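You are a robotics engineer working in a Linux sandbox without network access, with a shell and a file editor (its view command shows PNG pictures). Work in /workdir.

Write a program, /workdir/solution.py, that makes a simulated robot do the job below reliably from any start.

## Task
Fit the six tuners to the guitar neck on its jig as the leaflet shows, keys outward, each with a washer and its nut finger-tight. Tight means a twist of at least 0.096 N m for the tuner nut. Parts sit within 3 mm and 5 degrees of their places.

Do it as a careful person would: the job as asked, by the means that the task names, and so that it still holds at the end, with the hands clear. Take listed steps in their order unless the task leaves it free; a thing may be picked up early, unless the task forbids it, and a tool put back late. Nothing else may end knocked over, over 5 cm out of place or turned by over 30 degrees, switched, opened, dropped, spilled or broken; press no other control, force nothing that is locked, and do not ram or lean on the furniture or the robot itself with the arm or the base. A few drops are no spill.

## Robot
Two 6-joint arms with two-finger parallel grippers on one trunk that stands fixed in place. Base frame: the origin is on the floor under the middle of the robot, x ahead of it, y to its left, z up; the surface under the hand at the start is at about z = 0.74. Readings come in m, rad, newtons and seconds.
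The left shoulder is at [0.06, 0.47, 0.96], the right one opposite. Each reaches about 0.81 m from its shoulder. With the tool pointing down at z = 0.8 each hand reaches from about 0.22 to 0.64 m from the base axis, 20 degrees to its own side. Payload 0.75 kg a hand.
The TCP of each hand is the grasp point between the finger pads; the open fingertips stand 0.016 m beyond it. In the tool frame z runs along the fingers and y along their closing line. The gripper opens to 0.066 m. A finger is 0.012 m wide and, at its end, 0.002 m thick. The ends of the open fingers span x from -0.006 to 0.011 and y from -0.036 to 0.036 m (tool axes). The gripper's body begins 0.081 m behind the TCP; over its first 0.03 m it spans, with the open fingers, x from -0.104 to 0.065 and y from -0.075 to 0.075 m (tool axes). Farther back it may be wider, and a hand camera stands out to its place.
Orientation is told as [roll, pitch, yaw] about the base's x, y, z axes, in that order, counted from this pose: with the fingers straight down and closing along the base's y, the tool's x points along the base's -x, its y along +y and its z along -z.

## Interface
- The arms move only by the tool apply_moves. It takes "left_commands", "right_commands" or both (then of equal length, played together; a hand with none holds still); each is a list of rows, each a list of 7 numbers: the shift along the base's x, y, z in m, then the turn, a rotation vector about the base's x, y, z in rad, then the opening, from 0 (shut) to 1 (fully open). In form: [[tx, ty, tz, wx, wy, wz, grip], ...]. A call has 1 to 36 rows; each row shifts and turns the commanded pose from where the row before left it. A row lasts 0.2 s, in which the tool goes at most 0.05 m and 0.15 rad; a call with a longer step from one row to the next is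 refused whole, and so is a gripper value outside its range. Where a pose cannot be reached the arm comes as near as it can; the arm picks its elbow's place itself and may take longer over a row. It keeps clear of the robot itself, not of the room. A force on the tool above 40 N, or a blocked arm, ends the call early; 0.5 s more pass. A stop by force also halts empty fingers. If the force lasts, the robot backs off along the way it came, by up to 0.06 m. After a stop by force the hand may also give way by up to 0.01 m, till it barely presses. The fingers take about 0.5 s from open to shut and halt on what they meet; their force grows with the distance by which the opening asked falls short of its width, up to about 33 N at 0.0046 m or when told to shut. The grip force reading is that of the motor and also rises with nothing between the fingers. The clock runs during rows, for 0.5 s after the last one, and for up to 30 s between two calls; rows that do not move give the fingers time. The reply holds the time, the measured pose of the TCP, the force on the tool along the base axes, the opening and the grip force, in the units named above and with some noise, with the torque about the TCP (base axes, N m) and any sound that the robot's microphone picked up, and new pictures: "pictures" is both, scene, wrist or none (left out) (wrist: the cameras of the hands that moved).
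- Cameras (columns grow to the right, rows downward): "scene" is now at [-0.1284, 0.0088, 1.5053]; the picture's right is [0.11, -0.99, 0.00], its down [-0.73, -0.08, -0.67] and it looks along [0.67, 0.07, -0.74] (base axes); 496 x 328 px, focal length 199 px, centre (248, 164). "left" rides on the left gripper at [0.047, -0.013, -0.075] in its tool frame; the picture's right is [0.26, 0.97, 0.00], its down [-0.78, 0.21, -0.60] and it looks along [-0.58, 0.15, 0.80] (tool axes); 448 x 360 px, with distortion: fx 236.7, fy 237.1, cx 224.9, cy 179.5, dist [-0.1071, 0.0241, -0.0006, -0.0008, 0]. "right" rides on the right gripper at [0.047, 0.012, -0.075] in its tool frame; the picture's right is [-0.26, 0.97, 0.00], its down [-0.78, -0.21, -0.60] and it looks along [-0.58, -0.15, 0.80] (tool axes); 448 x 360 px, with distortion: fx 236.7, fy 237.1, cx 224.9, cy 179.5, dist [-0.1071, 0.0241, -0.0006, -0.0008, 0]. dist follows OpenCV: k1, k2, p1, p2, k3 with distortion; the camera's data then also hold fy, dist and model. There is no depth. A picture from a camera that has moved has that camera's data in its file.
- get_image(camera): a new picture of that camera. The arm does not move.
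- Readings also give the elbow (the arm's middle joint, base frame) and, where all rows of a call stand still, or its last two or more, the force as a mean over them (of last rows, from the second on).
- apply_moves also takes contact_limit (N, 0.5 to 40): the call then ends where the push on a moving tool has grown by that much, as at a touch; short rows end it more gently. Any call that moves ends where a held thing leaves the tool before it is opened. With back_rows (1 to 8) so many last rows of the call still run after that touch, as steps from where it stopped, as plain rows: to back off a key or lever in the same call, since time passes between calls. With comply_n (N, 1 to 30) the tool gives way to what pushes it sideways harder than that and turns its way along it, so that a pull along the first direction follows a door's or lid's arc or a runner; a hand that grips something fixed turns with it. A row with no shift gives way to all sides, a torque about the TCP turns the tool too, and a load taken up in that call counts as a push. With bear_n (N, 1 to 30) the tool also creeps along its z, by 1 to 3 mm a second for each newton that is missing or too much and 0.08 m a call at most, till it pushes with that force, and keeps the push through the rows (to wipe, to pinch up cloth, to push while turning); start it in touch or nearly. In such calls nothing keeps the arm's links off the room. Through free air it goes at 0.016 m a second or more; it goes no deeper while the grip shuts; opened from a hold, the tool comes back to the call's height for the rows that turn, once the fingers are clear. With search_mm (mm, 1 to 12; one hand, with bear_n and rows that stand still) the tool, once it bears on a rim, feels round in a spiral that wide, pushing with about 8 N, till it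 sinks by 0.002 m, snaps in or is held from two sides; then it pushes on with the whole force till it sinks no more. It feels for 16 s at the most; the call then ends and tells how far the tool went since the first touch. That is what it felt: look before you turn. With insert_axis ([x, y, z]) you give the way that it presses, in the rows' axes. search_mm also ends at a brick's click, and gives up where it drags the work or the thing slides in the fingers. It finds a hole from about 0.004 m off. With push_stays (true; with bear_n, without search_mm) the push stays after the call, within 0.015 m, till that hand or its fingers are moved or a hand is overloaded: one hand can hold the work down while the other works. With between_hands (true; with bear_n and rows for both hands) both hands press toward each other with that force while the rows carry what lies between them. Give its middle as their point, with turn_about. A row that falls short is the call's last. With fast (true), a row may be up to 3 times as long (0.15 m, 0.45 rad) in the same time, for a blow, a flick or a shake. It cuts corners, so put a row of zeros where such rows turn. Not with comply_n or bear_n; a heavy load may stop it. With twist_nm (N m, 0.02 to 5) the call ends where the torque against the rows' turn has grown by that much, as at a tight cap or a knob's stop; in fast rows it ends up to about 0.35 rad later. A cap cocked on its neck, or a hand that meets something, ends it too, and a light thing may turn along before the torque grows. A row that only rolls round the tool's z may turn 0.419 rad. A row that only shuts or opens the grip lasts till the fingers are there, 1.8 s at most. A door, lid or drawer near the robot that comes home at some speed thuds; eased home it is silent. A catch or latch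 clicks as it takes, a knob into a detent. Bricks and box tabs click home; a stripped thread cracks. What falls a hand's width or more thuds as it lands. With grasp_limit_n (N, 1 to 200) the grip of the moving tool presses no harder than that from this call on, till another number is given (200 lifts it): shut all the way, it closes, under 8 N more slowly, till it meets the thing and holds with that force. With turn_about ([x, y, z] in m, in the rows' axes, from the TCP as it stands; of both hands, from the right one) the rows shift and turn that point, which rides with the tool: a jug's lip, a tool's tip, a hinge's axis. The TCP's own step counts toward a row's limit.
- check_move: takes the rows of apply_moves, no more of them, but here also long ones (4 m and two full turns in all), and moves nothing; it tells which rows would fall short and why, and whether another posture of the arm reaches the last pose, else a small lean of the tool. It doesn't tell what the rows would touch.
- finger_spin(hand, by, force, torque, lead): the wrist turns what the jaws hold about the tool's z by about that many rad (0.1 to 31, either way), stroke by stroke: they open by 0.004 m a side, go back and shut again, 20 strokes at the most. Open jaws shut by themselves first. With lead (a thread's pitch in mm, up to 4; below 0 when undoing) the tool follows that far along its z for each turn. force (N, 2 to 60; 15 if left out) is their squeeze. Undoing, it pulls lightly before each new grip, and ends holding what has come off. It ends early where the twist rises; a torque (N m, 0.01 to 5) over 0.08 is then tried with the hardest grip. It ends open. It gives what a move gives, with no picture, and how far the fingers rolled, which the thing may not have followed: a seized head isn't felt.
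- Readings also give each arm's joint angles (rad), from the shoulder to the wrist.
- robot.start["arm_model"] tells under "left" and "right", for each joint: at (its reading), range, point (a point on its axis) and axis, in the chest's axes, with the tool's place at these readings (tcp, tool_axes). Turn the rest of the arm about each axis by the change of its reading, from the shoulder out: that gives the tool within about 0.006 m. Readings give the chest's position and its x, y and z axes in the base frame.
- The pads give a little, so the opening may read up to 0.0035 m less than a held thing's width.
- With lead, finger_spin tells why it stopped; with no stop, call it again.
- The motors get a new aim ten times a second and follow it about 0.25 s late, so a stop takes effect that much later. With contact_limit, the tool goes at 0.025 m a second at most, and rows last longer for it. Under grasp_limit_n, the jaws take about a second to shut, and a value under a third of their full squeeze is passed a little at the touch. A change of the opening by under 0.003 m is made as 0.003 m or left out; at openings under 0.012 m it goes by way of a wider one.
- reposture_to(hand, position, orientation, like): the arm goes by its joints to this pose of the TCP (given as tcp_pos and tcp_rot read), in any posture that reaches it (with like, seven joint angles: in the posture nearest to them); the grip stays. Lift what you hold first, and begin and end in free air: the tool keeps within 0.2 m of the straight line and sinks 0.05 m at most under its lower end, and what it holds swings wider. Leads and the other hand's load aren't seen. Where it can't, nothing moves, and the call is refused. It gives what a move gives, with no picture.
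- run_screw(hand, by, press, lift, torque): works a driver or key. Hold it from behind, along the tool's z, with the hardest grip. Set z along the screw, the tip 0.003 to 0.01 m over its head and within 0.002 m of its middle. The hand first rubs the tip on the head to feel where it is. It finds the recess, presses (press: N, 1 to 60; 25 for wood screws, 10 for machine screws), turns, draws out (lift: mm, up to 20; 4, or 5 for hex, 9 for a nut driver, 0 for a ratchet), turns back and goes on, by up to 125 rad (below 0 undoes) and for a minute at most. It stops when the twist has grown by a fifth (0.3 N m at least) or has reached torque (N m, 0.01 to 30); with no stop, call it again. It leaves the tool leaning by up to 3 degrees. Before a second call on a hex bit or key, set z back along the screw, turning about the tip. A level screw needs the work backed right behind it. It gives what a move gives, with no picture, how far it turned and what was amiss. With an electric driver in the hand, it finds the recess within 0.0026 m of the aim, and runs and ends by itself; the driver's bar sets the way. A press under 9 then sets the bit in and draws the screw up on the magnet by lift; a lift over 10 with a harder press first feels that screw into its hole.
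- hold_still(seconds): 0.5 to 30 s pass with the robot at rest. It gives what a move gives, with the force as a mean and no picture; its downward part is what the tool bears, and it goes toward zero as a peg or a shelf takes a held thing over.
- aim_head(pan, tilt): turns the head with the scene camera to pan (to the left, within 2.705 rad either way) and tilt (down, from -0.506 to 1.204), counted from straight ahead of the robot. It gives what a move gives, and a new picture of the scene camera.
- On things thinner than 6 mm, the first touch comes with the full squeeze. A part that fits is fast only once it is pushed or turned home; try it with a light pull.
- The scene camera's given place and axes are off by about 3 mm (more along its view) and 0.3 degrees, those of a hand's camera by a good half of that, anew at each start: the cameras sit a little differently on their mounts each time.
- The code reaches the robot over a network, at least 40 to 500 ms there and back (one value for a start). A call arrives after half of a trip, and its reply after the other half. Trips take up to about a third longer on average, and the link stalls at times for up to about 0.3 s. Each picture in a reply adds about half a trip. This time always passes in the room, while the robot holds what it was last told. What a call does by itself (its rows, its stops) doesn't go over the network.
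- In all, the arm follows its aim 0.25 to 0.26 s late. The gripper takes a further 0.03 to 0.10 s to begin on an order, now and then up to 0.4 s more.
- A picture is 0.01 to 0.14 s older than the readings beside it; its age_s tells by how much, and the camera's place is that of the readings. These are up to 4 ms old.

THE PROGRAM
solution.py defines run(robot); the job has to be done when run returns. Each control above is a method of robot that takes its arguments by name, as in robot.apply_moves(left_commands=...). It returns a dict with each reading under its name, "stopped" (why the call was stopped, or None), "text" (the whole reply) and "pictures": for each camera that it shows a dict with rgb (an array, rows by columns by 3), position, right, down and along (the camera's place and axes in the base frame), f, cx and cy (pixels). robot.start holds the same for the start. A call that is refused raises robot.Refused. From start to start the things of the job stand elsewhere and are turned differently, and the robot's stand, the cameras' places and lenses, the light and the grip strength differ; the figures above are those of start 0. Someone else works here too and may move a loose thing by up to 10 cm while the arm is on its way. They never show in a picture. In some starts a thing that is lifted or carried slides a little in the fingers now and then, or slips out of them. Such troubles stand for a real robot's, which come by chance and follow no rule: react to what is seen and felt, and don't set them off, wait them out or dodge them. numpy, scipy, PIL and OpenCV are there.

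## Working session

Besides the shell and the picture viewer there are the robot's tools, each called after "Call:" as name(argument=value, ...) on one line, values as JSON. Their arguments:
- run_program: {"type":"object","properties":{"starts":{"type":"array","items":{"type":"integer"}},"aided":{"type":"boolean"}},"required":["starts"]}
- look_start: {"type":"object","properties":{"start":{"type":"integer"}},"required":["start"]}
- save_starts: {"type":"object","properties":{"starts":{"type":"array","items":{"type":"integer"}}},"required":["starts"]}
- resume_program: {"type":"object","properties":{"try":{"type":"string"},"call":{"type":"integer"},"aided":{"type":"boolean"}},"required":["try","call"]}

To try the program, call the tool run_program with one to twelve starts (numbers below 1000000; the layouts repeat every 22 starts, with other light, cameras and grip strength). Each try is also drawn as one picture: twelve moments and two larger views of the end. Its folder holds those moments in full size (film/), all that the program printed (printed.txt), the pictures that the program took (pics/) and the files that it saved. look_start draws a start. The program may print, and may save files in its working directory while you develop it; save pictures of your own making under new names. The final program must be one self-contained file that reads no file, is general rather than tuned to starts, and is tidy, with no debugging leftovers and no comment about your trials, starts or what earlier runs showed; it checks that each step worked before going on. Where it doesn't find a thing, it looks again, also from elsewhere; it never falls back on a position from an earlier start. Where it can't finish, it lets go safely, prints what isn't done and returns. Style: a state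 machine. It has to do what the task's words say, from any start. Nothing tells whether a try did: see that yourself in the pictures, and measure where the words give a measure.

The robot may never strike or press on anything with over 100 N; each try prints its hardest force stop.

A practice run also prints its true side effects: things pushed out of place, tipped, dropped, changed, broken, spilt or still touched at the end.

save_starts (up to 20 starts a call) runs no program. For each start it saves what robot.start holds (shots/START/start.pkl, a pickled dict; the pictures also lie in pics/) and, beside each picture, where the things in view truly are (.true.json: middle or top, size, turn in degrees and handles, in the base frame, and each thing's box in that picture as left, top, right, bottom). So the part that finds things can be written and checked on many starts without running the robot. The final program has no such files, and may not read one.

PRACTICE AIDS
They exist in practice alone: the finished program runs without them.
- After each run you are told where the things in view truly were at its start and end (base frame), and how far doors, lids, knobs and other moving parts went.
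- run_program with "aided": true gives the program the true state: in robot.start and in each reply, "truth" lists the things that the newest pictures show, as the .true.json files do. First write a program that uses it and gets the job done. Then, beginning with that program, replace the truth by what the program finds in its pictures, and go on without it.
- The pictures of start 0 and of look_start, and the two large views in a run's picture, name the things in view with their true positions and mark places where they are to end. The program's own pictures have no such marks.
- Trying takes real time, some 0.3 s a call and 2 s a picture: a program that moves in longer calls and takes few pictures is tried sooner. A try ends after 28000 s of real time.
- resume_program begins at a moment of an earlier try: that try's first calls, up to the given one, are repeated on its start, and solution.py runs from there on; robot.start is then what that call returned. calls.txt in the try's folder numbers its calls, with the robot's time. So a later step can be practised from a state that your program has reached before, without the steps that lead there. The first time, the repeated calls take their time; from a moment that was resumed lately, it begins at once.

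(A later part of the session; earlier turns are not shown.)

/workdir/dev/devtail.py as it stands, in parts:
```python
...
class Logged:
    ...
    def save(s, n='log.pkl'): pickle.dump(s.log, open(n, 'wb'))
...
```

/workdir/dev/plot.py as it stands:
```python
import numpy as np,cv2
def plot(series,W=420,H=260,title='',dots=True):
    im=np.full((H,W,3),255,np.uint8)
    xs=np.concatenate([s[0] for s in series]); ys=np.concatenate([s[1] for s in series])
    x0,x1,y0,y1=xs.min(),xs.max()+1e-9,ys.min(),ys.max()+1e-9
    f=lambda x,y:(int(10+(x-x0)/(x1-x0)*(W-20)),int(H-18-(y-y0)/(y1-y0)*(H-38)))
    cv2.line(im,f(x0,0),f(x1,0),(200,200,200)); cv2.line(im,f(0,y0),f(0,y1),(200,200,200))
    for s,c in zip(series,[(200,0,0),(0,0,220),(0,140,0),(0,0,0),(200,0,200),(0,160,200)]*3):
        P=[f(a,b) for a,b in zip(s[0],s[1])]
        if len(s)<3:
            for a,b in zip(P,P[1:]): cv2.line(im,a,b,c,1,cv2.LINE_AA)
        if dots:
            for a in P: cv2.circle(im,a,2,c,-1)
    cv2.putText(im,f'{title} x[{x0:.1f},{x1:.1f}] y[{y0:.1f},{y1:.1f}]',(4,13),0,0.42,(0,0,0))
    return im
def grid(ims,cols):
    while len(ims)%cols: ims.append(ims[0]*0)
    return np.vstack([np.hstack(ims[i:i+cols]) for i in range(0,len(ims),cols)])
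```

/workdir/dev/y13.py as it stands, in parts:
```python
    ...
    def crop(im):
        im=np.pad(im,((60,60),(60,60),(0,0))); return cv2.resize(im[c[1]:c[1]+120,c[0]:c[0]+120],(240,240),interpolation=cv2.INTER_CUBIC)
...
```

```bash
cd /workdir; for s in 176 177 178 179 180 181 182 183 184 185 186 187; do echo "== $s: $(cat runs/075_start$s/printed.txt | tail -3)"; done; ls runs/075_start176 runs/075_start176/pics | head -30; cat dev/src/74*
```

```text
== 176: Not finished: a washer is lost, and look_again was tried too often. Still to be done: 0 tuners into their pockets, 5 washers, 6 nuts.
== 177: 
== 178: Not finished: it did not work, and check_washer was tried too often. Still to be done: 0 tuners into their pockets, 4 washers, 6 nuts.
== 179: 
== 180: 
== 181: 
== 182: Not finished: it did not work, and check_washer was tried too often. Still to be done: 0 tuners into their pockets, 6 washers, 6 nuts.
== 183: Not finished: a part slipped out of the fingers, and check_washer was tried too often. Still to be done: 0 tuners into their pockets, 1 washers, 6 nuts.
== 184: Not done: a nut has gone down too far, so its washer is missing.
== 185: 
== 186: 
== 187: 
runs/075_start176:
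calls.txt
film
film.png
pics
printed.txt
solution.py

runs/075_start176/pics:
000_left.json
000_left.png
000_right.json
000_right.png
000_scene.json
000_scene.png
004_scene.json
004_scene.png
007_left.json
007_left.png
009_left.json
009_left.png
012_left.json
012_left.png
014_left.json
014_left.png
016_left.json
016_left.png
019_left.json
019_left.png
024_right.json
    # ------------------------------------------------------------ washers and nuts from the board to the posts

    def picking_costs(self, ring):
        """By hand, lean and azimuth. An arm wavers most along its length, so the jaws should close across that."""
        grips = ring.grips.reshape(-1, 4, 4)
        costs = self.efforts(ring.pose, grips, ring.kind.opening, 0.001)
        costs += [0.8 * np.abs((ring.pose @ grips)[:, :3, 1] @ unit(ring.pose[:3, 3] - hand.shoulder)) for hand in self.hands]
        return costs.reshape(2, len(RING_LEANS), -1) + (np.where(RING_LEANS < 0, 4.8, 2.4) * RING_LEANS ** 2)[:, None]

    def placing_costs(self, index):
        """By hand, lean and yaw."""
        grips = np.array([tips_at(np.zeros(3), yaw, lean) for lean in RING_LEANS for yaw in POST_YAWS])
        place_at = flat(place(self.room.seat(index), UP * LOWEST_TIPS))
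        return self.efforts(place_at, grips, self.kind.opening - 0.004).reshape(2, len(RING_LEANS), -1)

    def choose_ring(self):
        """Share the washers, or later the nuts, out among the posts, and take the easiest pair.

        Hand and lean have to suit both places; the ring may turn about its axis on the way.
        """
        room = self.room
        self.kind = WASHER if len(room.washers) < 6 else NUT
        seats = [k for k in range(6) if k not in (room.washers if self.kind is WASHER else room.nuts)]
        rings = [ring for ring in room.rings if ring.kind is self.kind]
        if len(rings) < len(seats):
            return self.search_ring
        if any(ring.peg is not None for ring in rings):
            self.sight_board()
        picks, drops = [self.picking_costs(ring) for ring in rings], [self.placing_costs(k) for k in seats]
        totals = np.array([[pick.min(2) + drop.min(2) for drop in drops] for pick in picks])
        costs = np.minimum(totals.min((2, 3)), RELAY_COST)
        i, j = min(zip(*linear_sum_assignment(costs)), key=lambda pair: costs[pair] + 3 * rings[pair[0]].misses - RELAY_COST * rings[pair[0]].tilted)
        self.ring, self.seat, self.spot = rings[i], seats[j], None
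        if costs[i, j] == RELAY_COST or self.ring.tilted:
            return self.plan_relay(picks[i], drops[j])
        return self.adopt_ring(picks[i], drops[j])

    def adopt_ring(self, pick, drop):
        totals = pick.min(2) + drop.min(2)
        if not np.isfinite(totals.min()):
            raise Trouble(f"no hand can bring a {self.kind.name} to its post")
        hand, lean = np.unravel_index(totals.argmin(), totals.shape)
        self.hand, self.lean, self.yaw = self.hands[hand], RING_LEANS[lean], POST_YAWS[drop[hand, lean].argmin()]
        self.grip = self.ring.grips[lean, pick[hand, lean].argmin() % self.ring.grips.shape[1]]
        trace("plan", self.kind.name, self.seat, self.hand.name, self.ring.pose[:2, 3] * 1e3, "lean", round(self.lean / DEG), "yaws", round(heading(self.ring.pose @ self.grip) / DEG), round(self.yaw / DEG), "cost %.2f" % totals.min(), "peg" if self.ring.peg is not None else "flat", "" if self.spot is None else self.spot[:2, 3] * 1e3)
        return self.pick_ring

    def plan_relay(self, pick, drop):
        """Find a place on the table where a ring can be gripped anew, or by the other hand."""
        grips = np.array([tips_at(np.zeros(3), yaw, lean) for lean in RING_LEANS for yaw in POST_YAWS])

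        def costs_at(spot, opening=None):
            costs = self.efforts(raised(spot, HOVER), grips, opening).reshape(drop.shape) + 4 * RING_LEANS[:, None] ** 2
            return (pick.min(2) + costs.min(2)).min() + (drop.min(2) + costs.min(2)).min(), spot, costs

        rough = sorted((costs_at(flat([*p, TABLE])) for p in self.free_places(self.ring.pose, 0.04)), key=lambda plan: plan[0])
        _, self.spot, costs = min((costs_at(plan[1], self.kind.opening) for plan in rough[:8]), key=lambda plan: plan[0])
        return self.adopt_ring(pick, costs)

    def pick_ring(self):
        kind, ring, hand = self.kind, self.ring, self.take(self.hand)
        hand.grip = kind.opening / FULL_OPENING
        hand.travel(raised(ring.pose @ self.grip, 0.018))
        pose = ring.locate(hand.look())
        if pose is None and ring.peg is None and self.failures_at(ring.pose):
            pose = ring.pose  # it has just been seen again from above
        if pose is None:
            return self.put_ring_off
        goal = pose @ self.grip
        hand.settle(raised(goal, 0.014), PAD, across=1.5 * MM, height=4 * MM, angle=1.5 * DEG, tries=4)
        n = self.robot.n
        if ring.tilted:
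            hand.settle(goal, PAD, across=1.2 * MM, height=MM, angle=np.pi)
        elif ring.peg is None:
            hand.set_opening(kind.width + 0.007)
            hand.kneel(goal, HOVER)
        else:
            hand.straddle(goal, kind.width)
        hand.set_opening(kind.shut, grasp_limit_n=kind.squeeze)
        trace("  shut", self.robot.n - n, hand.error(goal, PAD) @ rot_z(heading(hand.pose)) * 1e3, "op %.1f" % (hand.opening * 1e3), truth_near(self.robot, kind, pose))
        if not kind.pinch + 0.0004 < hand.opening < kind.width + (0.003 if ring.tilted else 0.0005):
            self.let_go(hand, kind.opening, 0.02)
            return self.put_ring_off
        self.room.rings.remove(ring)
        self.hold("ring", pose, kind.pinch)
        self.held[1, 3] = 0
        hand.settle(raised(hand.pose, 0.009), PAD, across=1.2 * MM, height=3 * MM, angle=np.pi, tries=5)
        trace("  lifted", (hand.pose @ self.held - pose)[:3, 3] * 1e3, "op %.1f" % (hand.opening * 1e3), truth_near(self.robot, kind, pose), [t['centre'][2] for t in truths(self.robot, 'peg board')])
        return self.place_ring if self.spot is None else self.set_ring_down

    def put_ring_off(self):
        """Leave a ring on a peg for later; after three misses, or off its peg, it has to be found anew."""
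        self.ring.misses += 1
        if self.ring.peg is not None and self.ring.misses < 3:
            return self.choose_ring
        self.room.rings.remove(self.ring)
        self.failed_strays.append(self.ring.pose)
        self.last_held = self.ring.pose[:2, 3]
        return self.search_ring

    def ring_at(self, point):
        """The tool pose that puts the middle of the held ring's underside at the point."""
        return tool_at(point + UP * self.kind.thickness, attitude(self.yaw, self.lean), self.held[:3, 3])

    def withdraw_ring(self):
        """Find a place on the table for a ring that has to be gripped afresh."""
        hand, drop = self.hand, self.placing_costs(self.seat)
        hand.go(raised(hand.pose, 0.02), 0.005)
        pick = np.full(drop.shape, np.inf)
        pick[self.hands.index(hand), RING_LEANS == self.lean] = 0
        self.plan_relay(pick, drop)
        return self.set_ring_down

    def set_ring_down(self):
        hand, goal = self.hand, self.ring_at(self.spot[:3, 3])
        self.carry(raised(goal, 0.018), CLEAR_LEVEL)
        hand.touch_down(goal, PAD, -0.009 if self.ring.tilted else 0.002)
        hand.ease()
        self.check_grip()
        pose = level(hand.pose @ self.held, TABLE + self.kind.thickness)
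        self.let_go(hand, self.kind.opening)
        if not self.ring.tilted:
            self.room.rings.append(Ring(self.kind, pose=pose))
        return self.choose_ring

    def see_posts(self, view, seat):
        """The foot of a post where this picture has it."""
        def outline(view, T):
            return posts_outline(view, T) + [washer_rim(view, T, SEATS[k] - UP * POCKET_DEPTH) for k in self.room.washers]

        fit = Fit(view, outline, self.room.plate, spread(1.3, 0.4, 0.1, 0.3), (5, 4, 3, 2, 1.5, 1.5))
        trace("  posts", fit.count, round(fit.share, 2), (place(fit.pose, SEATS[seat]) - place(self.room.plate, SEATS[seat])) * 1e3)
        return place(fit.pose, SEATS[seat] - UP * POCKET_DEPTH)

    def see_held_ring(self):
        """See how the ring lies in the fingers, and where the post is."""
        kind, hand = self.kind, self.hand
        view, guess = hand.look(), hand.pose @ self.held
        fit = kind.locate_held(view, guess)
        trace("in hand", fit.count, round(fit.share, 2), place(inverse(hand.pose), fit.pose[:3, 3]) * 1e3 - self.held[:3, 3] * 1e3, rotvec(fit.pose[:3, :3] @ guess[:3, :3].T) / DEG, truth_near(self.robot, kind, guess))
        if fit.share > 0.5:
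            self.held = inverse(hand.pose) @ fit.pose
        view.hide(place(hand.pose @ self.held, kind.body), 1)
        self.foot = self.see_posts(view, self.seat)

    def lower(self, goal, depth, step):
        """Take the held ring down in small steps to the depth over its goal, unless it strays; gives the height reached."""
        for _ in range(5):
            error = self.hand.error(goal, self.held[:3, 3])
            if -error[2] < depth or norm(error[:2]) > 0.0018:
                break
            self.hand.nudge(np.r_[0.7 * error[:2], -step], self.held[:3, 3])
        return -self.hand.error(goal, self.held[:3, 3])[2]

    def place_ring(self):
        """Line the ring up over its post, by pictures that show both."""
        hand = self.hand
        self.foot = self.room.seat(self.seat)[:3, 3]
        self.carry(self.ring_at(self.foot + UP * (POST_TOP + 0.012)), CLEAR_LEVEL)
        hand.settle(self.ring_at(self.foot + UP * (POST_TOP + 0.008)), self.held[:3, 3], 3 * MM, 2.5 * MM, 1.5 * DEG)
        self.see_held_ring()
        hand.settle(self.ring_at(self.foot + UP * (POST_TOP + 0.003)), self.held[:3, 3], 0.6 * MM, 1.2 * MM, np.pi, 25)
        self.see_held_ring()
        return self.thread_ring

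    def thread_ring(self):
        """Let the ring down round its post to just over the bush, and let go once it is there."""
        kind, hand = self.kind, self.hand
        for _ in range(6):
            hand.settle(self.ring_at(self.foot + UP * (POST_TOP + 0.003)), self.held[:3, 3], 0.8 * MM, 1.5 * MM, np.pi)
            if self.lower(self.ring_at(self.foot + UP * POST_TOP), -1.5 * MM, 1.8 * MM) < 0:
                break
        goal = self.ring_at(self.foot + UP * (BUSH_TOP + 0.003))
        hand.settle(goal, self.held[:3, 3], (0.35 if kind is NUT else 0.6) * MM, 1.2 * MM, np.pi, 25)
        trace("  settled", hand.error(goal, self.held[:3, 3]) * 1e3)
        if kind is NUT:
            self.lower(goal, -1.5 * MM, 1.2 * MM)
        self.check_grip()
        error = hand.error(goal, self.held[:3, 3])
        trace("  down to", error * 1e3, "op %.1f" % (hand.opening * 1e3))
        if norm(error[:2]) > 0.003 or error[2] < -0.004:
            return self.thread_ring
        self.let_go(hand, kind.opening - 0.004, 0.016 if kind is WASHER else 0.02)
        if kind is WASHER:
            self.remedies = 0
            return self.check_washer
        self.room.nuts.append(self.seat)
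        self.phase, self.nut_top = self.yaw, LOOSE_NUT_TOP
        return self.plan_strokes

    def check_washer(self):
        """Only a slanting view shows whether the washer lies flat."""
        self.hand.set_opening(0.045)
        view = self.hand.look()
        foot = self.foot = self.see_posts(view, self.seat)
        shown = washer_shown(view, foot)
        if unit(view.eye - foot)[2] > np.cos(27 * DEG):
            view = self.look_at(foot + UP * WASHER_TOP, 0.155, slant=37 * DEG)
            foot = self.see_posts(view, self.seat)
        trace("after", self.remedies, truth_near(self.robot, WASHER, flat(self.foot)), "slant %.0f" % (np.arccos(unit(view.eye - foot)[2]) / DEG))
        is_down = washer_is_down(view, foot, (2 if self.remedies else 1.25) * MM) or self.remedies > 2 and self.pressed_home
        if shown > 0.7 and is_down:
            self.room.washers.append(self.seat)
            return self.next_step
        if shown < 0.4 or self.remedies > 4:
            return self.search_ring
        self.remedies += 1
        return self.jog_post if self.remedies == 1 else self.press_washer

    def come_over_post(self, height, opening):
        """Bring the narrowed fingertips to just over the post; gives the pose that has them at the height."""
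        hand, above = self.take(self.hand), tips_on(self.foot + UP * POST_TOP, self.yaw, self.lean)
        if angle_between(hand.pose, above) > 8 * DEG or apart(hand.pose, above) > 0.01:
            hand.travel(raised(above, 0.008))
        hand.settle(raised(above, 0.003), PAD, 2 * MM, 2.5 * MM, np.pi)
        hand.set_opening(opening)
        return raised(above, height - POST_TOP)

    def jog_post(self):
        """A washer may catch askew on the shoulder of the bush; a light pinch of the post shakes it down."""
        hand, goal = self.hand, self.come_over_post(POST_TOP - 0.004, 0.014)
        hand.settle(goal, PAD, 1.5 * MM, MM, np.pi)
        with suppress(Lost):
            hand.set_opening(0, grasp_limit_n=8)
        trace("  pinch", hand.error(goal, PAD) * 1e3, "op %.1f" % (hand.opening * 1e3), truth_near(self.robot, WASHER, flat(self.foot), 0.1))
        self.let_go(hand, 0.014, 0.012)
        return self.check_washer

    def press_washer(self):
        """The fingertips push the washer down on either side of the bush, lightly at first."""
        hand, goal = self.hand, self.come_over_post(WASHER_TOP, 0.0125)
        hand.settle(raised(goal, 0.010), PAD, 0.6 * MM, 1.5 * MM, np.pi)
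        self.pressed_home = hand.touch_down(goal, PAD, -0.002 if self.remedies == 2 else 0) < 0.002
        hand.lead(UP * 0.02, PAD, UP)
        return self.check_washer

    def search_ring(self):
        """Look for a ring that fell: first at its post, then where it was last held, then all over the table."""
        room, kind = self.room, self.kind
        view = self.look_at(place(room.seat(self.seat), UP * WASHER_TOP), 0.15)
        self.foot = self.see_posts(view, self.seat)
        if kind is WASHER and self.seat not in room.washers and washer_shown(view, self.foot) > 0.4:
            self.adopt_ring(*[self.placing_costs(self.seat)] * 2)
            self.take(self.hand).travel(tips_on(self.foot + UP * (POST_TOP + 0.01), self.yaw, self.lean))
            self.remedies = 0
            return self.check_washer
        if kind is NUT and self.seat not in room.nuts and has_nut(view, self.foot, find_nut(view, self.foot, 0, LOOSE_NUT_TOP)):
            room.nuts.append(self.seat)
            self.phase, self.nut_top = 0, LOOSE_NUT_TOP
            return self.plan_strokes
        if self.note_flat_ring(view) or self.note_tilted_ring(view):
            return self.choose_ring
        self.sight_board()
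        for spot in self.search_spots(self.last_held, room.board[:2, 3], room.plate[:2, 3]):
            view = self.look_at(spot, 0.19)
            if self.note_flat_ring(view) or self.note_pegged_ring(view) or self.note_tilted_ring(view):
                return self.choose_ring
        self.trouble = f"a {kind.name} is lost"
        return self.look_again

    def note_ring(self, ring):
        """Add a ring to the list, unless it is out of reach or has been missed there again and again."""
        if ring is None or self.failures_at(ring.pose) > 2:
            return False
        if not np.isfinite(self.picking_costs(ring)).any():
            trace("out of reach", ring.pose[:3, 3] * 1e3)
            return False
        trace("found", ring.kind.name, ring.pose[:3, 3] * 1e3, ring.peg is not None, ring.tilted)
        self.room.rings.append(ring)
        return True

    def note_pegged_ring(self, view):
        room, kind = self.room, self.kind
        for peg in ALL_PEGS * [1, 1, 0] + UP * (PEG_TOP + kind.thickness):
            pose = room.board @ flat(peg)
            if view.faces(pose[:3, 3]) and all(apart(pose, ring.pose) > 0.008 for ring in room.rings):
                fit = kind.locate(view, pose, 1.6 * MM)
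                if fit.share > 0.65 and fit.count > 30 and self.note_ring(Ring(kind, peg, pose)):
                    return True
        return False

    def note_flat_ring(self, view):
        room, kind = self.room, self.kind
        for z in (BOARD_TOP, room.neck[2, 3], TABLE):
            for T in spot_rings(view, kind, flat(view.at_height([view.centre], z + kind.thickness)[0]), 0.15):
                if abs(room.ground(T) - z) > 0.003:
                    continue
                ring = Ring(kind, pose=T)
                if kind is NUT:
                    guesses = [S @ flat((0, 0, 0), yaw * DEG) for S in around(T, 1.6 * MM) for yaw in (0, 20, 40)]
                    fit = best_fit(view, nut_outline, guesses, spread(2, 0.5, 1, 8))
                    trace("loose nut", round(fit.share, 2), T[:3, 3] * 1e3)
                    ring = Ring(kind, pose=level(fit.pose, T[2, 3])) if fit.share > 0.7 else self.tilted_ring(view, [[*T[:2, 3], z]])
                if self.note_ring(ring):
                    return True
        return False

    def note_tilted_ring(self, view):
        """Look for a ring that leans on a peg or a post."""
        room = self.room
        spots = np.vstack([place(room.board, ALL_PEGS * [1, 1, 0]), place(room.plate, SEATS + UP * NECK_SEAT)])
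        return view.faces(spots).any() and self.note_ring(self.tilted_ring(view, spots[view.faces(spots)]))

    def tilted_ring(self, view, spots):
        """The tilted ring that the picture suggests near one of the spots, after a closer look; None without one."""
        def fit_in(view, spots):
            for ring in room.rings:
                view.hide(place(ring.pose, ring.kind.body), 2)
            for k in room.nuts if kind is NUT else room.washers:
                view.hide(place(room.seat(k), cylinder(WASHER_RADIUS, HEAD_FACE, TIGHT_NUT_TOP if kind is NUT else WASHER_TOP)), 2)
            return find_tilted(view, kind, spots)

        room, kind = self.room, self.kind
        fit = fit_in(view, spots)
        if fit.share < 0.58:
            return None
        spot = min(spots, key=lambda spot: norm(spot - fit.pose[:3, 3]))
        fit = max(fit, fit_in(self.look_at(fit.pose[:3, 3], 0.13), [spot]), key=lambda fit: fit.count)
        if fit.share < 0.74 or fit.count < 35:
            return None
        return Ring(kind, pose=flat(place(fit.pose, -UP * kind.thickness / 2), np.arctan2(fit.pose[1, 2], fit.pose[0, 2])), tilted=True)
```

```bash
cd /workdir/dev; cat src/80*; diff -r src src_074 | head -120
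```

```text
    # ------------------------------------------------------------ when a step fails

    def set_cargo_down(self):
        return {"tuner": self.withdraw_tuner, "neck": self.set_neck_down, "ring": self.withdraw_ring}[self.cargo]

    def still_held(self):
        return self.cargo and not isinstance(self.trouble, Lost) and self.hand.opening > self.least_opening

    def free_hands(self):
        for hand in self.hands:
            if hand.pose[2, 3] < CLEAR_LEVEL + 0.02 or self.cargo:
                self.let_go(hand, max(hand.opening + 0.012, 0.03), 0.04)

    def recover(self):
        """Set down what is still held; or else get the hands clear and look for what fell."""
        cargo = self.cargo
        if self.still_held() and not self.failed_state.endswith("_down"):
            return self.set_cargo_down
        if cargo == "neck":
            self.room.neck, self.room.tuners_checked = level(self.hand.pose @ self.held, TABLE + HEAD_THICKNESS), False
        self.free_hands()
        return self.search_tuners if cargo == "tuner" else self.next_step

    def give_up(self):
        room = self.room
        print(f"Not finished: {self.trouble}. Still to be done: {6 - len(room.seated)} tuners into their pockets, "
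              f"{'' if room.neck_on else 'the neck onto them, '}{6 - len(room.washers)} washers, {6 - len(room.tight)} nuts.")
        state = self.set_cargo_down
        while self.still_held() and state != self.recover:
            state = self.step(state)
        self.free_hands()
        return self.finish

diff -r src/10_hand.py src_074/10_hand.py
85a86
>         self.reply = reply
103c104
<     def rows_through(self, poses, since=None):
---
>     def rows_through(self, poses, pace=1.0, since=None):
116c117
<             parts = int(max(norm(shift) / 0.045, norm(turn) / 0.145)) + 1
---
>             parts = int(max(norm(shift) / (0.045 * pace), norm(turn) / (0.145 * pace))) + 1
121,122c122,123
<     def follow(self, poses, since=None, **options):
<         return self.send(self.rows_through(poses, since), **options)
---
>     def follow(self, poses, pace=1.0, since=None, **options):
>         return self.send(self.rows_through(poses, pace, since), **options)
diff -r src/30_fingers_plate.py src_074/30_fingers_plate.py
72c72
<     return inverse(fit.pose) @ hand.given_mount
---
>     return inverse(fit.pose) @ hand.given_mount, fit.share
100c100
<     return apply(solution.x)
---
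>     return apply(solution.x), np.sqrt(np.mean(solution.fun ** 2))
diff -r src/50_board.py src_074/50_board.py
211,212c211,212
<         if self.kind is WASHER and self.peg is None and (spots := spot_rings(view, WASHER, self.pose, 0.008)):
<             return spots[0]
---
>         if self.kind is WASHER and self.peg is None:
>             return next(iter(spot_rings(view, WASHER, self.pose, 0.008)), None)
215c215
<         if self.kind is NUT or self.peg is None:
---
>         if self.kind is NUT:
diff -r src/70_job.py src_074/70_job.py
7,8c7,8
< TUNER_LEANS, TUNER_AZIMUTHS = np.vstack([lattice([0, 12, 22, 30, 38, 45, -12, -24, -36, -44], range(0, 360, 10), [0]),
<                                          lattice([-51, -55, -59], range(0, 360, 3), [0])]).T[:2]
---
> TUNER_LEANS, TUNER_AZIMUTHS, _ = np.vstack([lattice([0, 12, 22, 30, 38, 45, -12, -24, -36, -44], range(0, 360, 10), [0]),
>                                             lattice([-51, -55, -59], range(0, 360, 3), [0])]).T
204,207c204,207
<             hand.mount = fit_mount(hand, views)
<             trace(hand.name, len(sightings[hand]))
<         self.room.plate = calibrate(sightings, self.room.plate)
<         trace("plate", self.room.plate[:3, 3] * 1e3, yaw_of(self.room.plate) / DEG)
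---
>             hand.mount, share = fit_mount(hand, views)
>             trace(hand.name, len(sightings[hand]), "fingers", share)
>         self.room.plate, misfit = calibrate(sightings, self.room.plate)
>         trace("plate", self.room.plate[:3, 3] * 1e3, yaw_of(self.room.plate) / DEG, misfit)
diff -r src/72_neck.py src_074/72_neck.py
18c18
<         trace("  neck", round(fit.share, 2), (fit.pose[:3, 3] - self.room.plate[:3, 3] - UP * NECK_SEAT) * 1e3, rotvec(fit.pose[:3, :3] @ self.room.plate[:3, :3].T) / DEG, "vs guess", (fit.pose[:3, 3] - guess[:3, 3]) * 1e3, "op %.1f" % (self.left.opening * 1e3))
---
>         trace("  neck", round(fit.share, 2), (fit.pose[:3, 3] - self.room.plate[:3, 3] - UP * NECK_SEAT) * 1e3, rotvec(fit.pose[:3, :3] @ self.room.plate[:3, :3].T) / DEG, "vs guess", (fit.pose[:3, 3] - guess[:3, 3]) * 1e3, "op %.1f" % (self.left.opening * 1e3), self.left.reply["left_ft_force"])
diff -r src/74_rings.py src_074/74_rings.py
65,66d64
<         if pose is None and ring.peg is None and self.failures_at(ring.pose):
<             pose = ring.pose  # it has just been seen again from above
diff -r src/76_nuts.py src_074/76_nuts.py
29,30c29,30
<         _, self.hand, self.lean, self.yaw, self.span = min(plans, key=lambda plan: plan[0])
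<         trace("strokes", self.hand.name, "lean", self.lean / DEG, "from", self.yaw / DEG, "span", self.span / DEG, self.stroke_opening)
---
>         cost, self.hand, self.lean, self.yaw, self.span = min(plans, key=lambda plan: plan[0])
>         trace("strokes", self.hand.name, "lean", self.lean / DEG, "from", self.yaw / DEG, "span", self.span / DEG, "cost %.2f" % cost, self.stroke_opening)
127c127
<         trace("     turned %.0f" % ((start - self.phase) / DEG), hand.error(path[0], PAD) * 1e3, "op %.1f" % (hand.opening * 1e3), [(t['centre'][2], t['yaw']) for t in truths(self.robot, 'tuner nut') if norm(t['centre'][:2] - self.foot[:2]) < 0.02], "RESISTED" if twisted or prised else "", "trial" if trial else "", "TW" if twisted else "", "SLIP" if slipped else "")
---
>         trace("     turned %.0f" % ((start - self.phase) / DEG), hand.error(path[0], PAD) * 1e3, "op %.1f" % (hand.opening * 1e3), hand.reply[hand.name + "_moment"][2], [(t['centre'][2], t['yaw']) for t in truths(self.robot, 'tuner nut') if norm(t['centre'][:2] - self.foot[:2]) < 0.02], "RESISTED" if twisted or prised else "", "trial" if trial else "", "TW" if twisted else "", "SLIP" if slipped else "")
```

```bash
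cd /workdir; nproc; for s in 176 177 178 179 180 181 182 183 184 185 186 187; do echo "$s $(stat -c '%y' runs/075_start$s/solution.py | cut -c12-19) $(stat -c '%y' runs/075_start$s/pics/000_left.png | cut -c12-19) $(stat -c '%y' runs/075_start$s/film.png | cut -c12-19) $(ls runs/075_start$s/pics/*.png | wc -l)"; done; tail -n 75 runs/075_start182/calls.txt | cut -c1-170; sed -n 20,125p dev/src/70*
```

```text
2
176 22:37:59 00:00:00 00:00:00 194
177 22:37:49 00:00:00 00:00:00 180
178 22:38:11 00:00:00 00:00:00 207
179 22:38:09 00:00:00 00:00:00 165
180 22:38:10 00:00:00 00:00:00 200
181 22:37:59 00:00:00 00:00:00 186
182 22:38:10 00:00:00 00:00:00 217
183 22:37:58 00:00:00 00:00:00 297
184 22:37:49 00:00:00 00:00:00 179
185 22:37:48 00:00:00 00:00:00 218
186 22:37:49 00:00:00 00:00:00 169
187 22:37:58 00:00:00 00:00:00 290
881 2355.6 s apply_moves
882 2362.7 s apply_moves
883 2363.9 s apply_moves
884 2364.3 s get_image
885 2372.8 s apply_moves
886 2379.0 s apply_moves
887 2379.4 s get_image
888 2386.3 s apply_moves
889 2393.6 s apply_moves
890 2394.8 s apply_moves
891 2395.2 s get_image
892 2403.6 s apply_moves
893 2409.7 s apply_moves
894 2410.1 s get_image
895 2417.2 s apply_moves
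896 2424.5 s apply_moves
897 2425.7 s apply_moves
898 2426.2 s get_image
899 2434.4 s apply_moves
900 2440.7 s apply_moves
901 2441.2 s get_image
902 2448.1 s apply_moves
903 2455.3 s apply_moves
904 2456.5 s apply_moves
905 2456.9 s get_image
906 2465.3 s apply_moves
907 2471.6 s apply_moves
908 2472.0 s get_image
909 2478.9 s apply_moves
910 2486.1 s apply_moves
911 2487.3 s apply_moves
912 2487.7 s get_image
913 2496.0 s apply_moves
914 2502.2 s apply_moves
915 2502.7 s get_image
916 2509.6 s apply_moves
917 2516.9 s apply_moves
918 2518.1 s apply_moves
919 2518.7 s get_image
920 2527.0 s apply_moves
921 2533.4 s apply_moves
922 2533.9 s get_image
923 2540.8 s apply_moves
924 2548.0 s apply_moves
925 2549.2 s apply_moves
926 2549.7 s get_image
927 2558.0 s apply_moves
928 2564.2 s apply_moves
929 2564.6 s get_image
930 2571.5 s apply_moves
931 2578.7 s apply_moves
932 2580.0 s apply_moves
933 2580.4 s get_image
934 2588.6 s apply_moves
935 2594.9 s apply_moves
936 2595.5 s get_image
937 2602.5 s apply_moves
938 2609.6 s apply_moves
939 2610.8 s apply_moves
940 2611.3 s get_image
941 2619.5 s apply_moves
942 2625.7 s apply_moves
943 2626.1 s get_image
944 2633.0 s apply_moves
945 2640.2 s apply_moves
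946 2641.4 s apply_moves
947 2641.8 s get_image
948 2650.3 s apply_moves
949 2656.4 s apply_moves
950 2657.0 s get_image
951 2663.7 s apply_moves
952 2670.9 s apply_moves
953 2672.3 s apply_moves
954 2674.1 s apply_moves
955 2681.4 s apply_moves
NECK_OPENING, NECK_LIFT = 0.06, 0.07

RELAY_COST = 12
POST_YAWS = np.arange(0, 360, 10) * DEG
STROKE_LEANS = np.array([0, -8, -15, -22, -28, -31, -34, -37, -40, -43, -47]) * DEG
STROKE_OPENINGS_AND_GAPS = [(0.03, 0.002), (0.025, 0.002), (0.023, 0.002), (0.023, 0.001), (0.023, -0.0005)]
STROKE_GRIP, SNUG_TWIST, TIGHT_TWIST = 23, 0.1, 0.14
PRISED_OPENING, LOWEST_TIPS = NUT_WIDTH - 0.00035, WASHER_TOP + 0.0027
FLAT = 60 * DEG

MOST_VISITS = {"find_things": 3, "search_tuners": 20, "pick_tuner": 50, "fetch_tuner": 14, "pick_neck": 8, "choose_ring": 40,
               "thread_ring": 50, "check_washer": 50, "check_nut": 110, "grip_nut": 400, "look_again": 2, "recover": 12}


def plan_cost(plan):
    """A plan for a tuner is (costs by hand and grip, further cost, the tuner, where to set it down if at all)."""
    return plan[0].min() + plan[1]


class Job:
    """A state machine: each state is a method that does one step, checks it and returns the next state."""

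    def __init__(self, robot):
        self.robot = robot
        self.left, self.right = self.hands = [Hand(robot, name) for name in ("left", "right")]
        self.room = Room()
        self.hand = self.cargo = self.trouble = self.failed_state = None
        self.last_held, self.calibrated = np.array(SURVEY_SPOTS[0]), False
        self.failed_grips, self.failed_strays = [], []
        self.visits = Counter()

    def step(self, state):
        """Carry out one state and give the next."""
        name = state.__name__
        self.visits[name] += 1
        if self.visits[name] > MOST_VISITS.get(name, np.inf):
            self.trouble = f"{self.trouble or 'it did not work'}, and {name} was tried too often"
            return self.give_up
        try:
            return state()
        except (Trouble, self.robot.Refused) as trouble:
            trace("!! TROUBLE", type(trouble).__name__, trouble, self.robot.n)
            self.trouble, self.failed_state = trouble, name
            return None if state in (self.give_up, self.finish) else self.recover

    def next_step(self):
        room = self.room
        if not self.calibrated:
            return self.find_things
        if len(room.seated) < 6:
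            return self.choose_tuner
        if not room.neck_on:
            return self.find_neck
        if len(room.tight) < len(room.nuts):
            return self.plan_strokes
        if len(room.tight) < 6:
            return self.choose_ring
        return self.finish

    def finish(self):
        for hand in self.hands:
            self.park(hand)

    # ------------------------------------------------------------ looking

    def park(self, hand):
        spot = frame(attitude(0, 0), hand.shoulder + [0.24, 0.05 * np.sign(hand.shoulder[1]), 0])
        if norm(hand.pose[:3, 3] - spot[:3, 3]) > 0.03:
            hand.travel(spot, 0.87)

    def take(self, hand):
        """Have the table to this hand alone."""
        self.park(self.left if hand is self.right else self.right)
        return hand

    def overview(self, pan=0.0):
        for hand in self.hands:
            self.park(hand)
        return View(self.robot.aim_head(pan=pan, tilt=0.9)["pictures"]["scene"])

    def viewpoints(self, hand, target, distance, aside=0, slant=0):
        """Free poses from which the hand's camera has the target in the middle or aside by some degrees, each with a cost."""
        ray = rot_y(aside * DEG) @ hand.mount[:3, 2]
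        poses = np.array([tool_at(target, attitude(yaw * DEG, lean * DEG), hand.mount[:3, 3] + ray * distance)
                          for yaw in range(0, 360, 12) for lean in (37, 25, 12, 0, -12, -24)])
        obstacles = self.room.obstacles()
        poses = poses[hand.margin(poses) > 0.1]
        poses = [T for T in poses if OPEN_HAND.clearance(T, obstacles) > 0.012]
        return [(abs(np.arccos(-T[2, :3] @ ray) - slant) * (2 if slant else 1) + 0.08 * abs(hand.joints_for(T)[5] - hand.joints[5])
                 + 0.01 * aside + 0.3 * (hand is not (self.hand if slant else self.right)), hand, T) for T in poses]

    def look_at(self, target, distance, hands=None, asides=(0,), slant=0, beside=None):
        """A hand picture of the target, from as nearly above, or at the slant, as an arm can get.

        The other hand is parked unless it holds something; `beside` are poses that the left hand is about to take.
        """
        def cost(choice):
            effort, hand, T = choice
            if beside:
                effort += 20 * crowding([T], beside)
            return effort + (20 * crowding(hand.swing(hand.pose, T), [self.left.pose]) if self.cargo else 0)

        for further in (1, 1.3, 1.7):
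            choices = [choice for hand in hands or self.hands for aside in asides
                       for choice in self.viewpoints(hand, target, distance * further, aside, slant)]
            if choices:
```

```bash
cd /workdir/dev; cat pre2.py | head -60; grep -n "def washer_shown" -A48 src/50*; cat > sheet.py <<'EOF'
import sys,glob,os
from PIL import Image, ImageDraw
run,a,b=sys.argv[1],int(sys.argv[2]),int(sys.argv[3])
fs=sorted((int(os.path.basename(f).split('_')[0]),f) for f in glob.glob(f'/workdir/runs/{run}/pics/*.png'))
fs=[(n,f) for n,f in fs if a<=n<=b][-30:]
W,H=300,240
im=Image.new('RGB',(W*6,H*((len(fs)+5)//6)))
for i,(n,f) in enumerate(fs):
    p=Image.open(f).convert('RGB'); p=p.crop((224-112,180-70,224+112,180+110)).resize((W,H),Image.LANCZOS)
    ImageDraw.Draw(p).text((3,3),os.path.basename(f),fill=(255,0,0)); im.paste(p,(W*(i%6),H*(i//6)))
im.save(f'/workdir/v/{sys.argv[4]}.png')
EOF
python3 sheet.py 075_start182 0 2000 a; python3 sheet.py 075_start178 0 2000 b; python3 sheet.py 075_start176 0 2000 c; python3 sheet.py 075_start183 0 2000 d
```

```text
import glob,pickle,sys
exec(''.join(open(_f).read() for _f in sorted(glob.glob('/workdir/dev/src/*.py'))))
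trace=print
from plot import plot,grid
np.set_printoptions(suppress=True,linewidth=200,precision=2)
def load(run): return pickle.load(open(f'/workdir/runs/{run}/log.pkl','rb'))
class _H: pass
def views(run,tag=None,hand=None):
    L=load(run); out=[]
    for d in pickle.load(open(f'/workdir/runs/{run}/views.pkl','rb')):
        if (tag and d['tag']!=tag) or (hand and d['hand']!=hand): continue
        h=_H(); h.joints=d['joints']; h.opening=d['opening']; h.pose=d['tool']; h.mount=inverse(d['tool'])@d['pose']
        v=View(L[d['n']][2]['pictures'][d['hand']],h); v.n=d['n']; v.tag=d['tag']; v.hand=d['hand']; v.truth=L[d['n']][2].get('truth'); v.run=run; out.append(v)
    return out
def sv(name,im): cv2.imwrite('/workdir/v/'+name,np.clip(im,0,255).astype(np.uint8)[...,::-1])
def draw(v,sets,sc=2,crop=None,gamma=1.0,label=None):
    im=cv2.resize((255*(v.rgb/255)**gamma).astype(np.uint8),None,fx=sc,fy=sc,interpolation=cv2.INTER_CUBIC)
    for P,c in zip(sets,[(0,255,0),(0,255,255),(255,0,255),(255,255,0),(60,120,255)]*9):
        if len(P):
            for q in v.project(P): cv2.circle(im,tuple(np.clip(np.round((q+.5)*sc-.5),-9999,9999).astype(int)),1,c,-1)
    if crop is not None:
        c,r=crop; u=np.round((v.project(np.array(c))+.5)*sc).astype(int); r=int(r*sc); im=cv2.copyMakeBorder(im,2*r,2*r,2*r,2*r,0); u=np.clip(u,-r,[448*sc+r,360*sc+r]).astype(int); im=im[u[1]+r:u[1]+3*r,u[0]+r:u[0]+3*r]
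    im=np.ascontiguousarray(im[::-1,::-1]); cv2.putText(im,str(label if label is not None else getattr(v,'n','')),(3,14),0,0.5,(255,255,0)); return im
87:def washer_shown(view, foot):
88-    """How much of a ring round this post is grey rather than yellow with wood or brass."""
89-    inner, outer = (view.project(circle(foot + UP * WASHER_TOP, radius, 36)[0]) for radius in (0.0074, 0.012))
90-    inner, outer = (sample(view.red - view.blue, uv[view.open_at(uv)]) for uv in (inner, outer))
91-    trace("washer %.2f" % np.mean(inner < 0.4 * np.nanmedian(outer)))
92-    return np.mean(inner < 0.4 * np.nanmedian(outer))
93-
94-
95-def washer_is_down(view, foot, tolerance):
96-    view.hide(cylinder(HOLE_RADIUS, WASHER_TOP, BUSH_TOP) + foot, 1)
97-    view.hide(cylinder(POST_RADIUS, BUSH_TOP, POST_TOP) + foot, 1)
98-    fit = best_fit(view, washer_outline, around(flat(foot + UP * WASHER_TOP), MM, MM), spread(0.4, 0.2, 0.3, 1))
99-    trace("flat", fit.count, round(fit.share, 2), (fit.pose[:3, 3] - foot) * 1e3)
100-    return fit.share > 0.6 and norm(fit.pose[:3, 3] - foot - UP * WASHER_TOP) < tolerance
101-
102-
103-def has_nut(view, foot, fit):
104-    """A nut that is high on its thread has a clear outline; one that is low may be dim, but hides the washer."""
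105-    return fit.share > 0.52 or washer_shown(view, foot) < 0.62
106-
107-
108-def ring_likeness(view, kind):
109-    """An image that is high where the picture is dark like a washer, or brassy like a nut."""
110-    return -np.log(view.grey + 5) if kind is WASHER else view.brass
111-
112-
113-def find_tilted(view, kind, spots):
114-    """A fit of a ring that leans or stands on edge near one of the spots on the surface under it."""
115-    image = np.where(view.hidden, np.nan, ring_likeness(view, kind))
116-    centres = (np.array(spots)[:, None] + lattice(*[steps(-0.014, 0.014, 0.002)] * 2, [0])).reshape(-1, 1, 3)
117-    face, outside = (circle(-UP * kind.thickness / 2, radius, 12)[0] for radius in (kind.width / 4 + HOLE_RADIUS / 2, kind.width / 2 + 0.004))
118-
119-    def contrast(T, shifts=np.zeros((1, 1, 3))):
120-        inner, outer = (sample(image, view.project(shifts + place(T, points))) for points in (face, outside))
121-        return np.nan_to_num(inner.mean(1) - inner.std(1) - np.ma.masked_invalid(outer).mean(1).filled(np.nan), nan=-9)
122-
123-    guesses = []
124-    for tilt, azimuth, _ in lattice((45, 60, 75, 90), range(0, 360, 15), [0]) * DEG:
125-        T = frame(rot_z(azimuth) @ rot_y(tilt), UP * (kind.width / 2 * np.sin(tilt) + kind.thickness * np.cos(tilt)))
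126-        guesses.append(moved(T, centres[contrast(T, centres).argmax(), 0]))
127-    guesses = sorted(guesses, key=lambda T: -contrast(T)[0])[:20]
128-    if kind is NUT:
129-        guesses += [T @ flat((0, 0, 0), 30 * DEG) for T in guesses]
130-    for turns in (range(0, 360, 15), range(-20, 21, 10), ()):
131-        fit = best_fit(view, nut_silhouette if kind is NUT else washer_outline, guesses, spread(1.5, 0.7, 8, 8))
132-        guesses = [turned(fit.pose, rot_z(turn * DEG), place(fit.pose, -UP * kind.thickness / 2)) for turn in turns]
133-    trace("tilted", fit.count, round(fit.share, 2), fit.pose[:3, 3] * 1e3, round(tilt_of(fit.pose) / DEG), round(np.arctan2(fit.pose[1, 2], fit.pose[0, 2]) / DEG), contrast(fit.pose))
134-    return fit
135-
```

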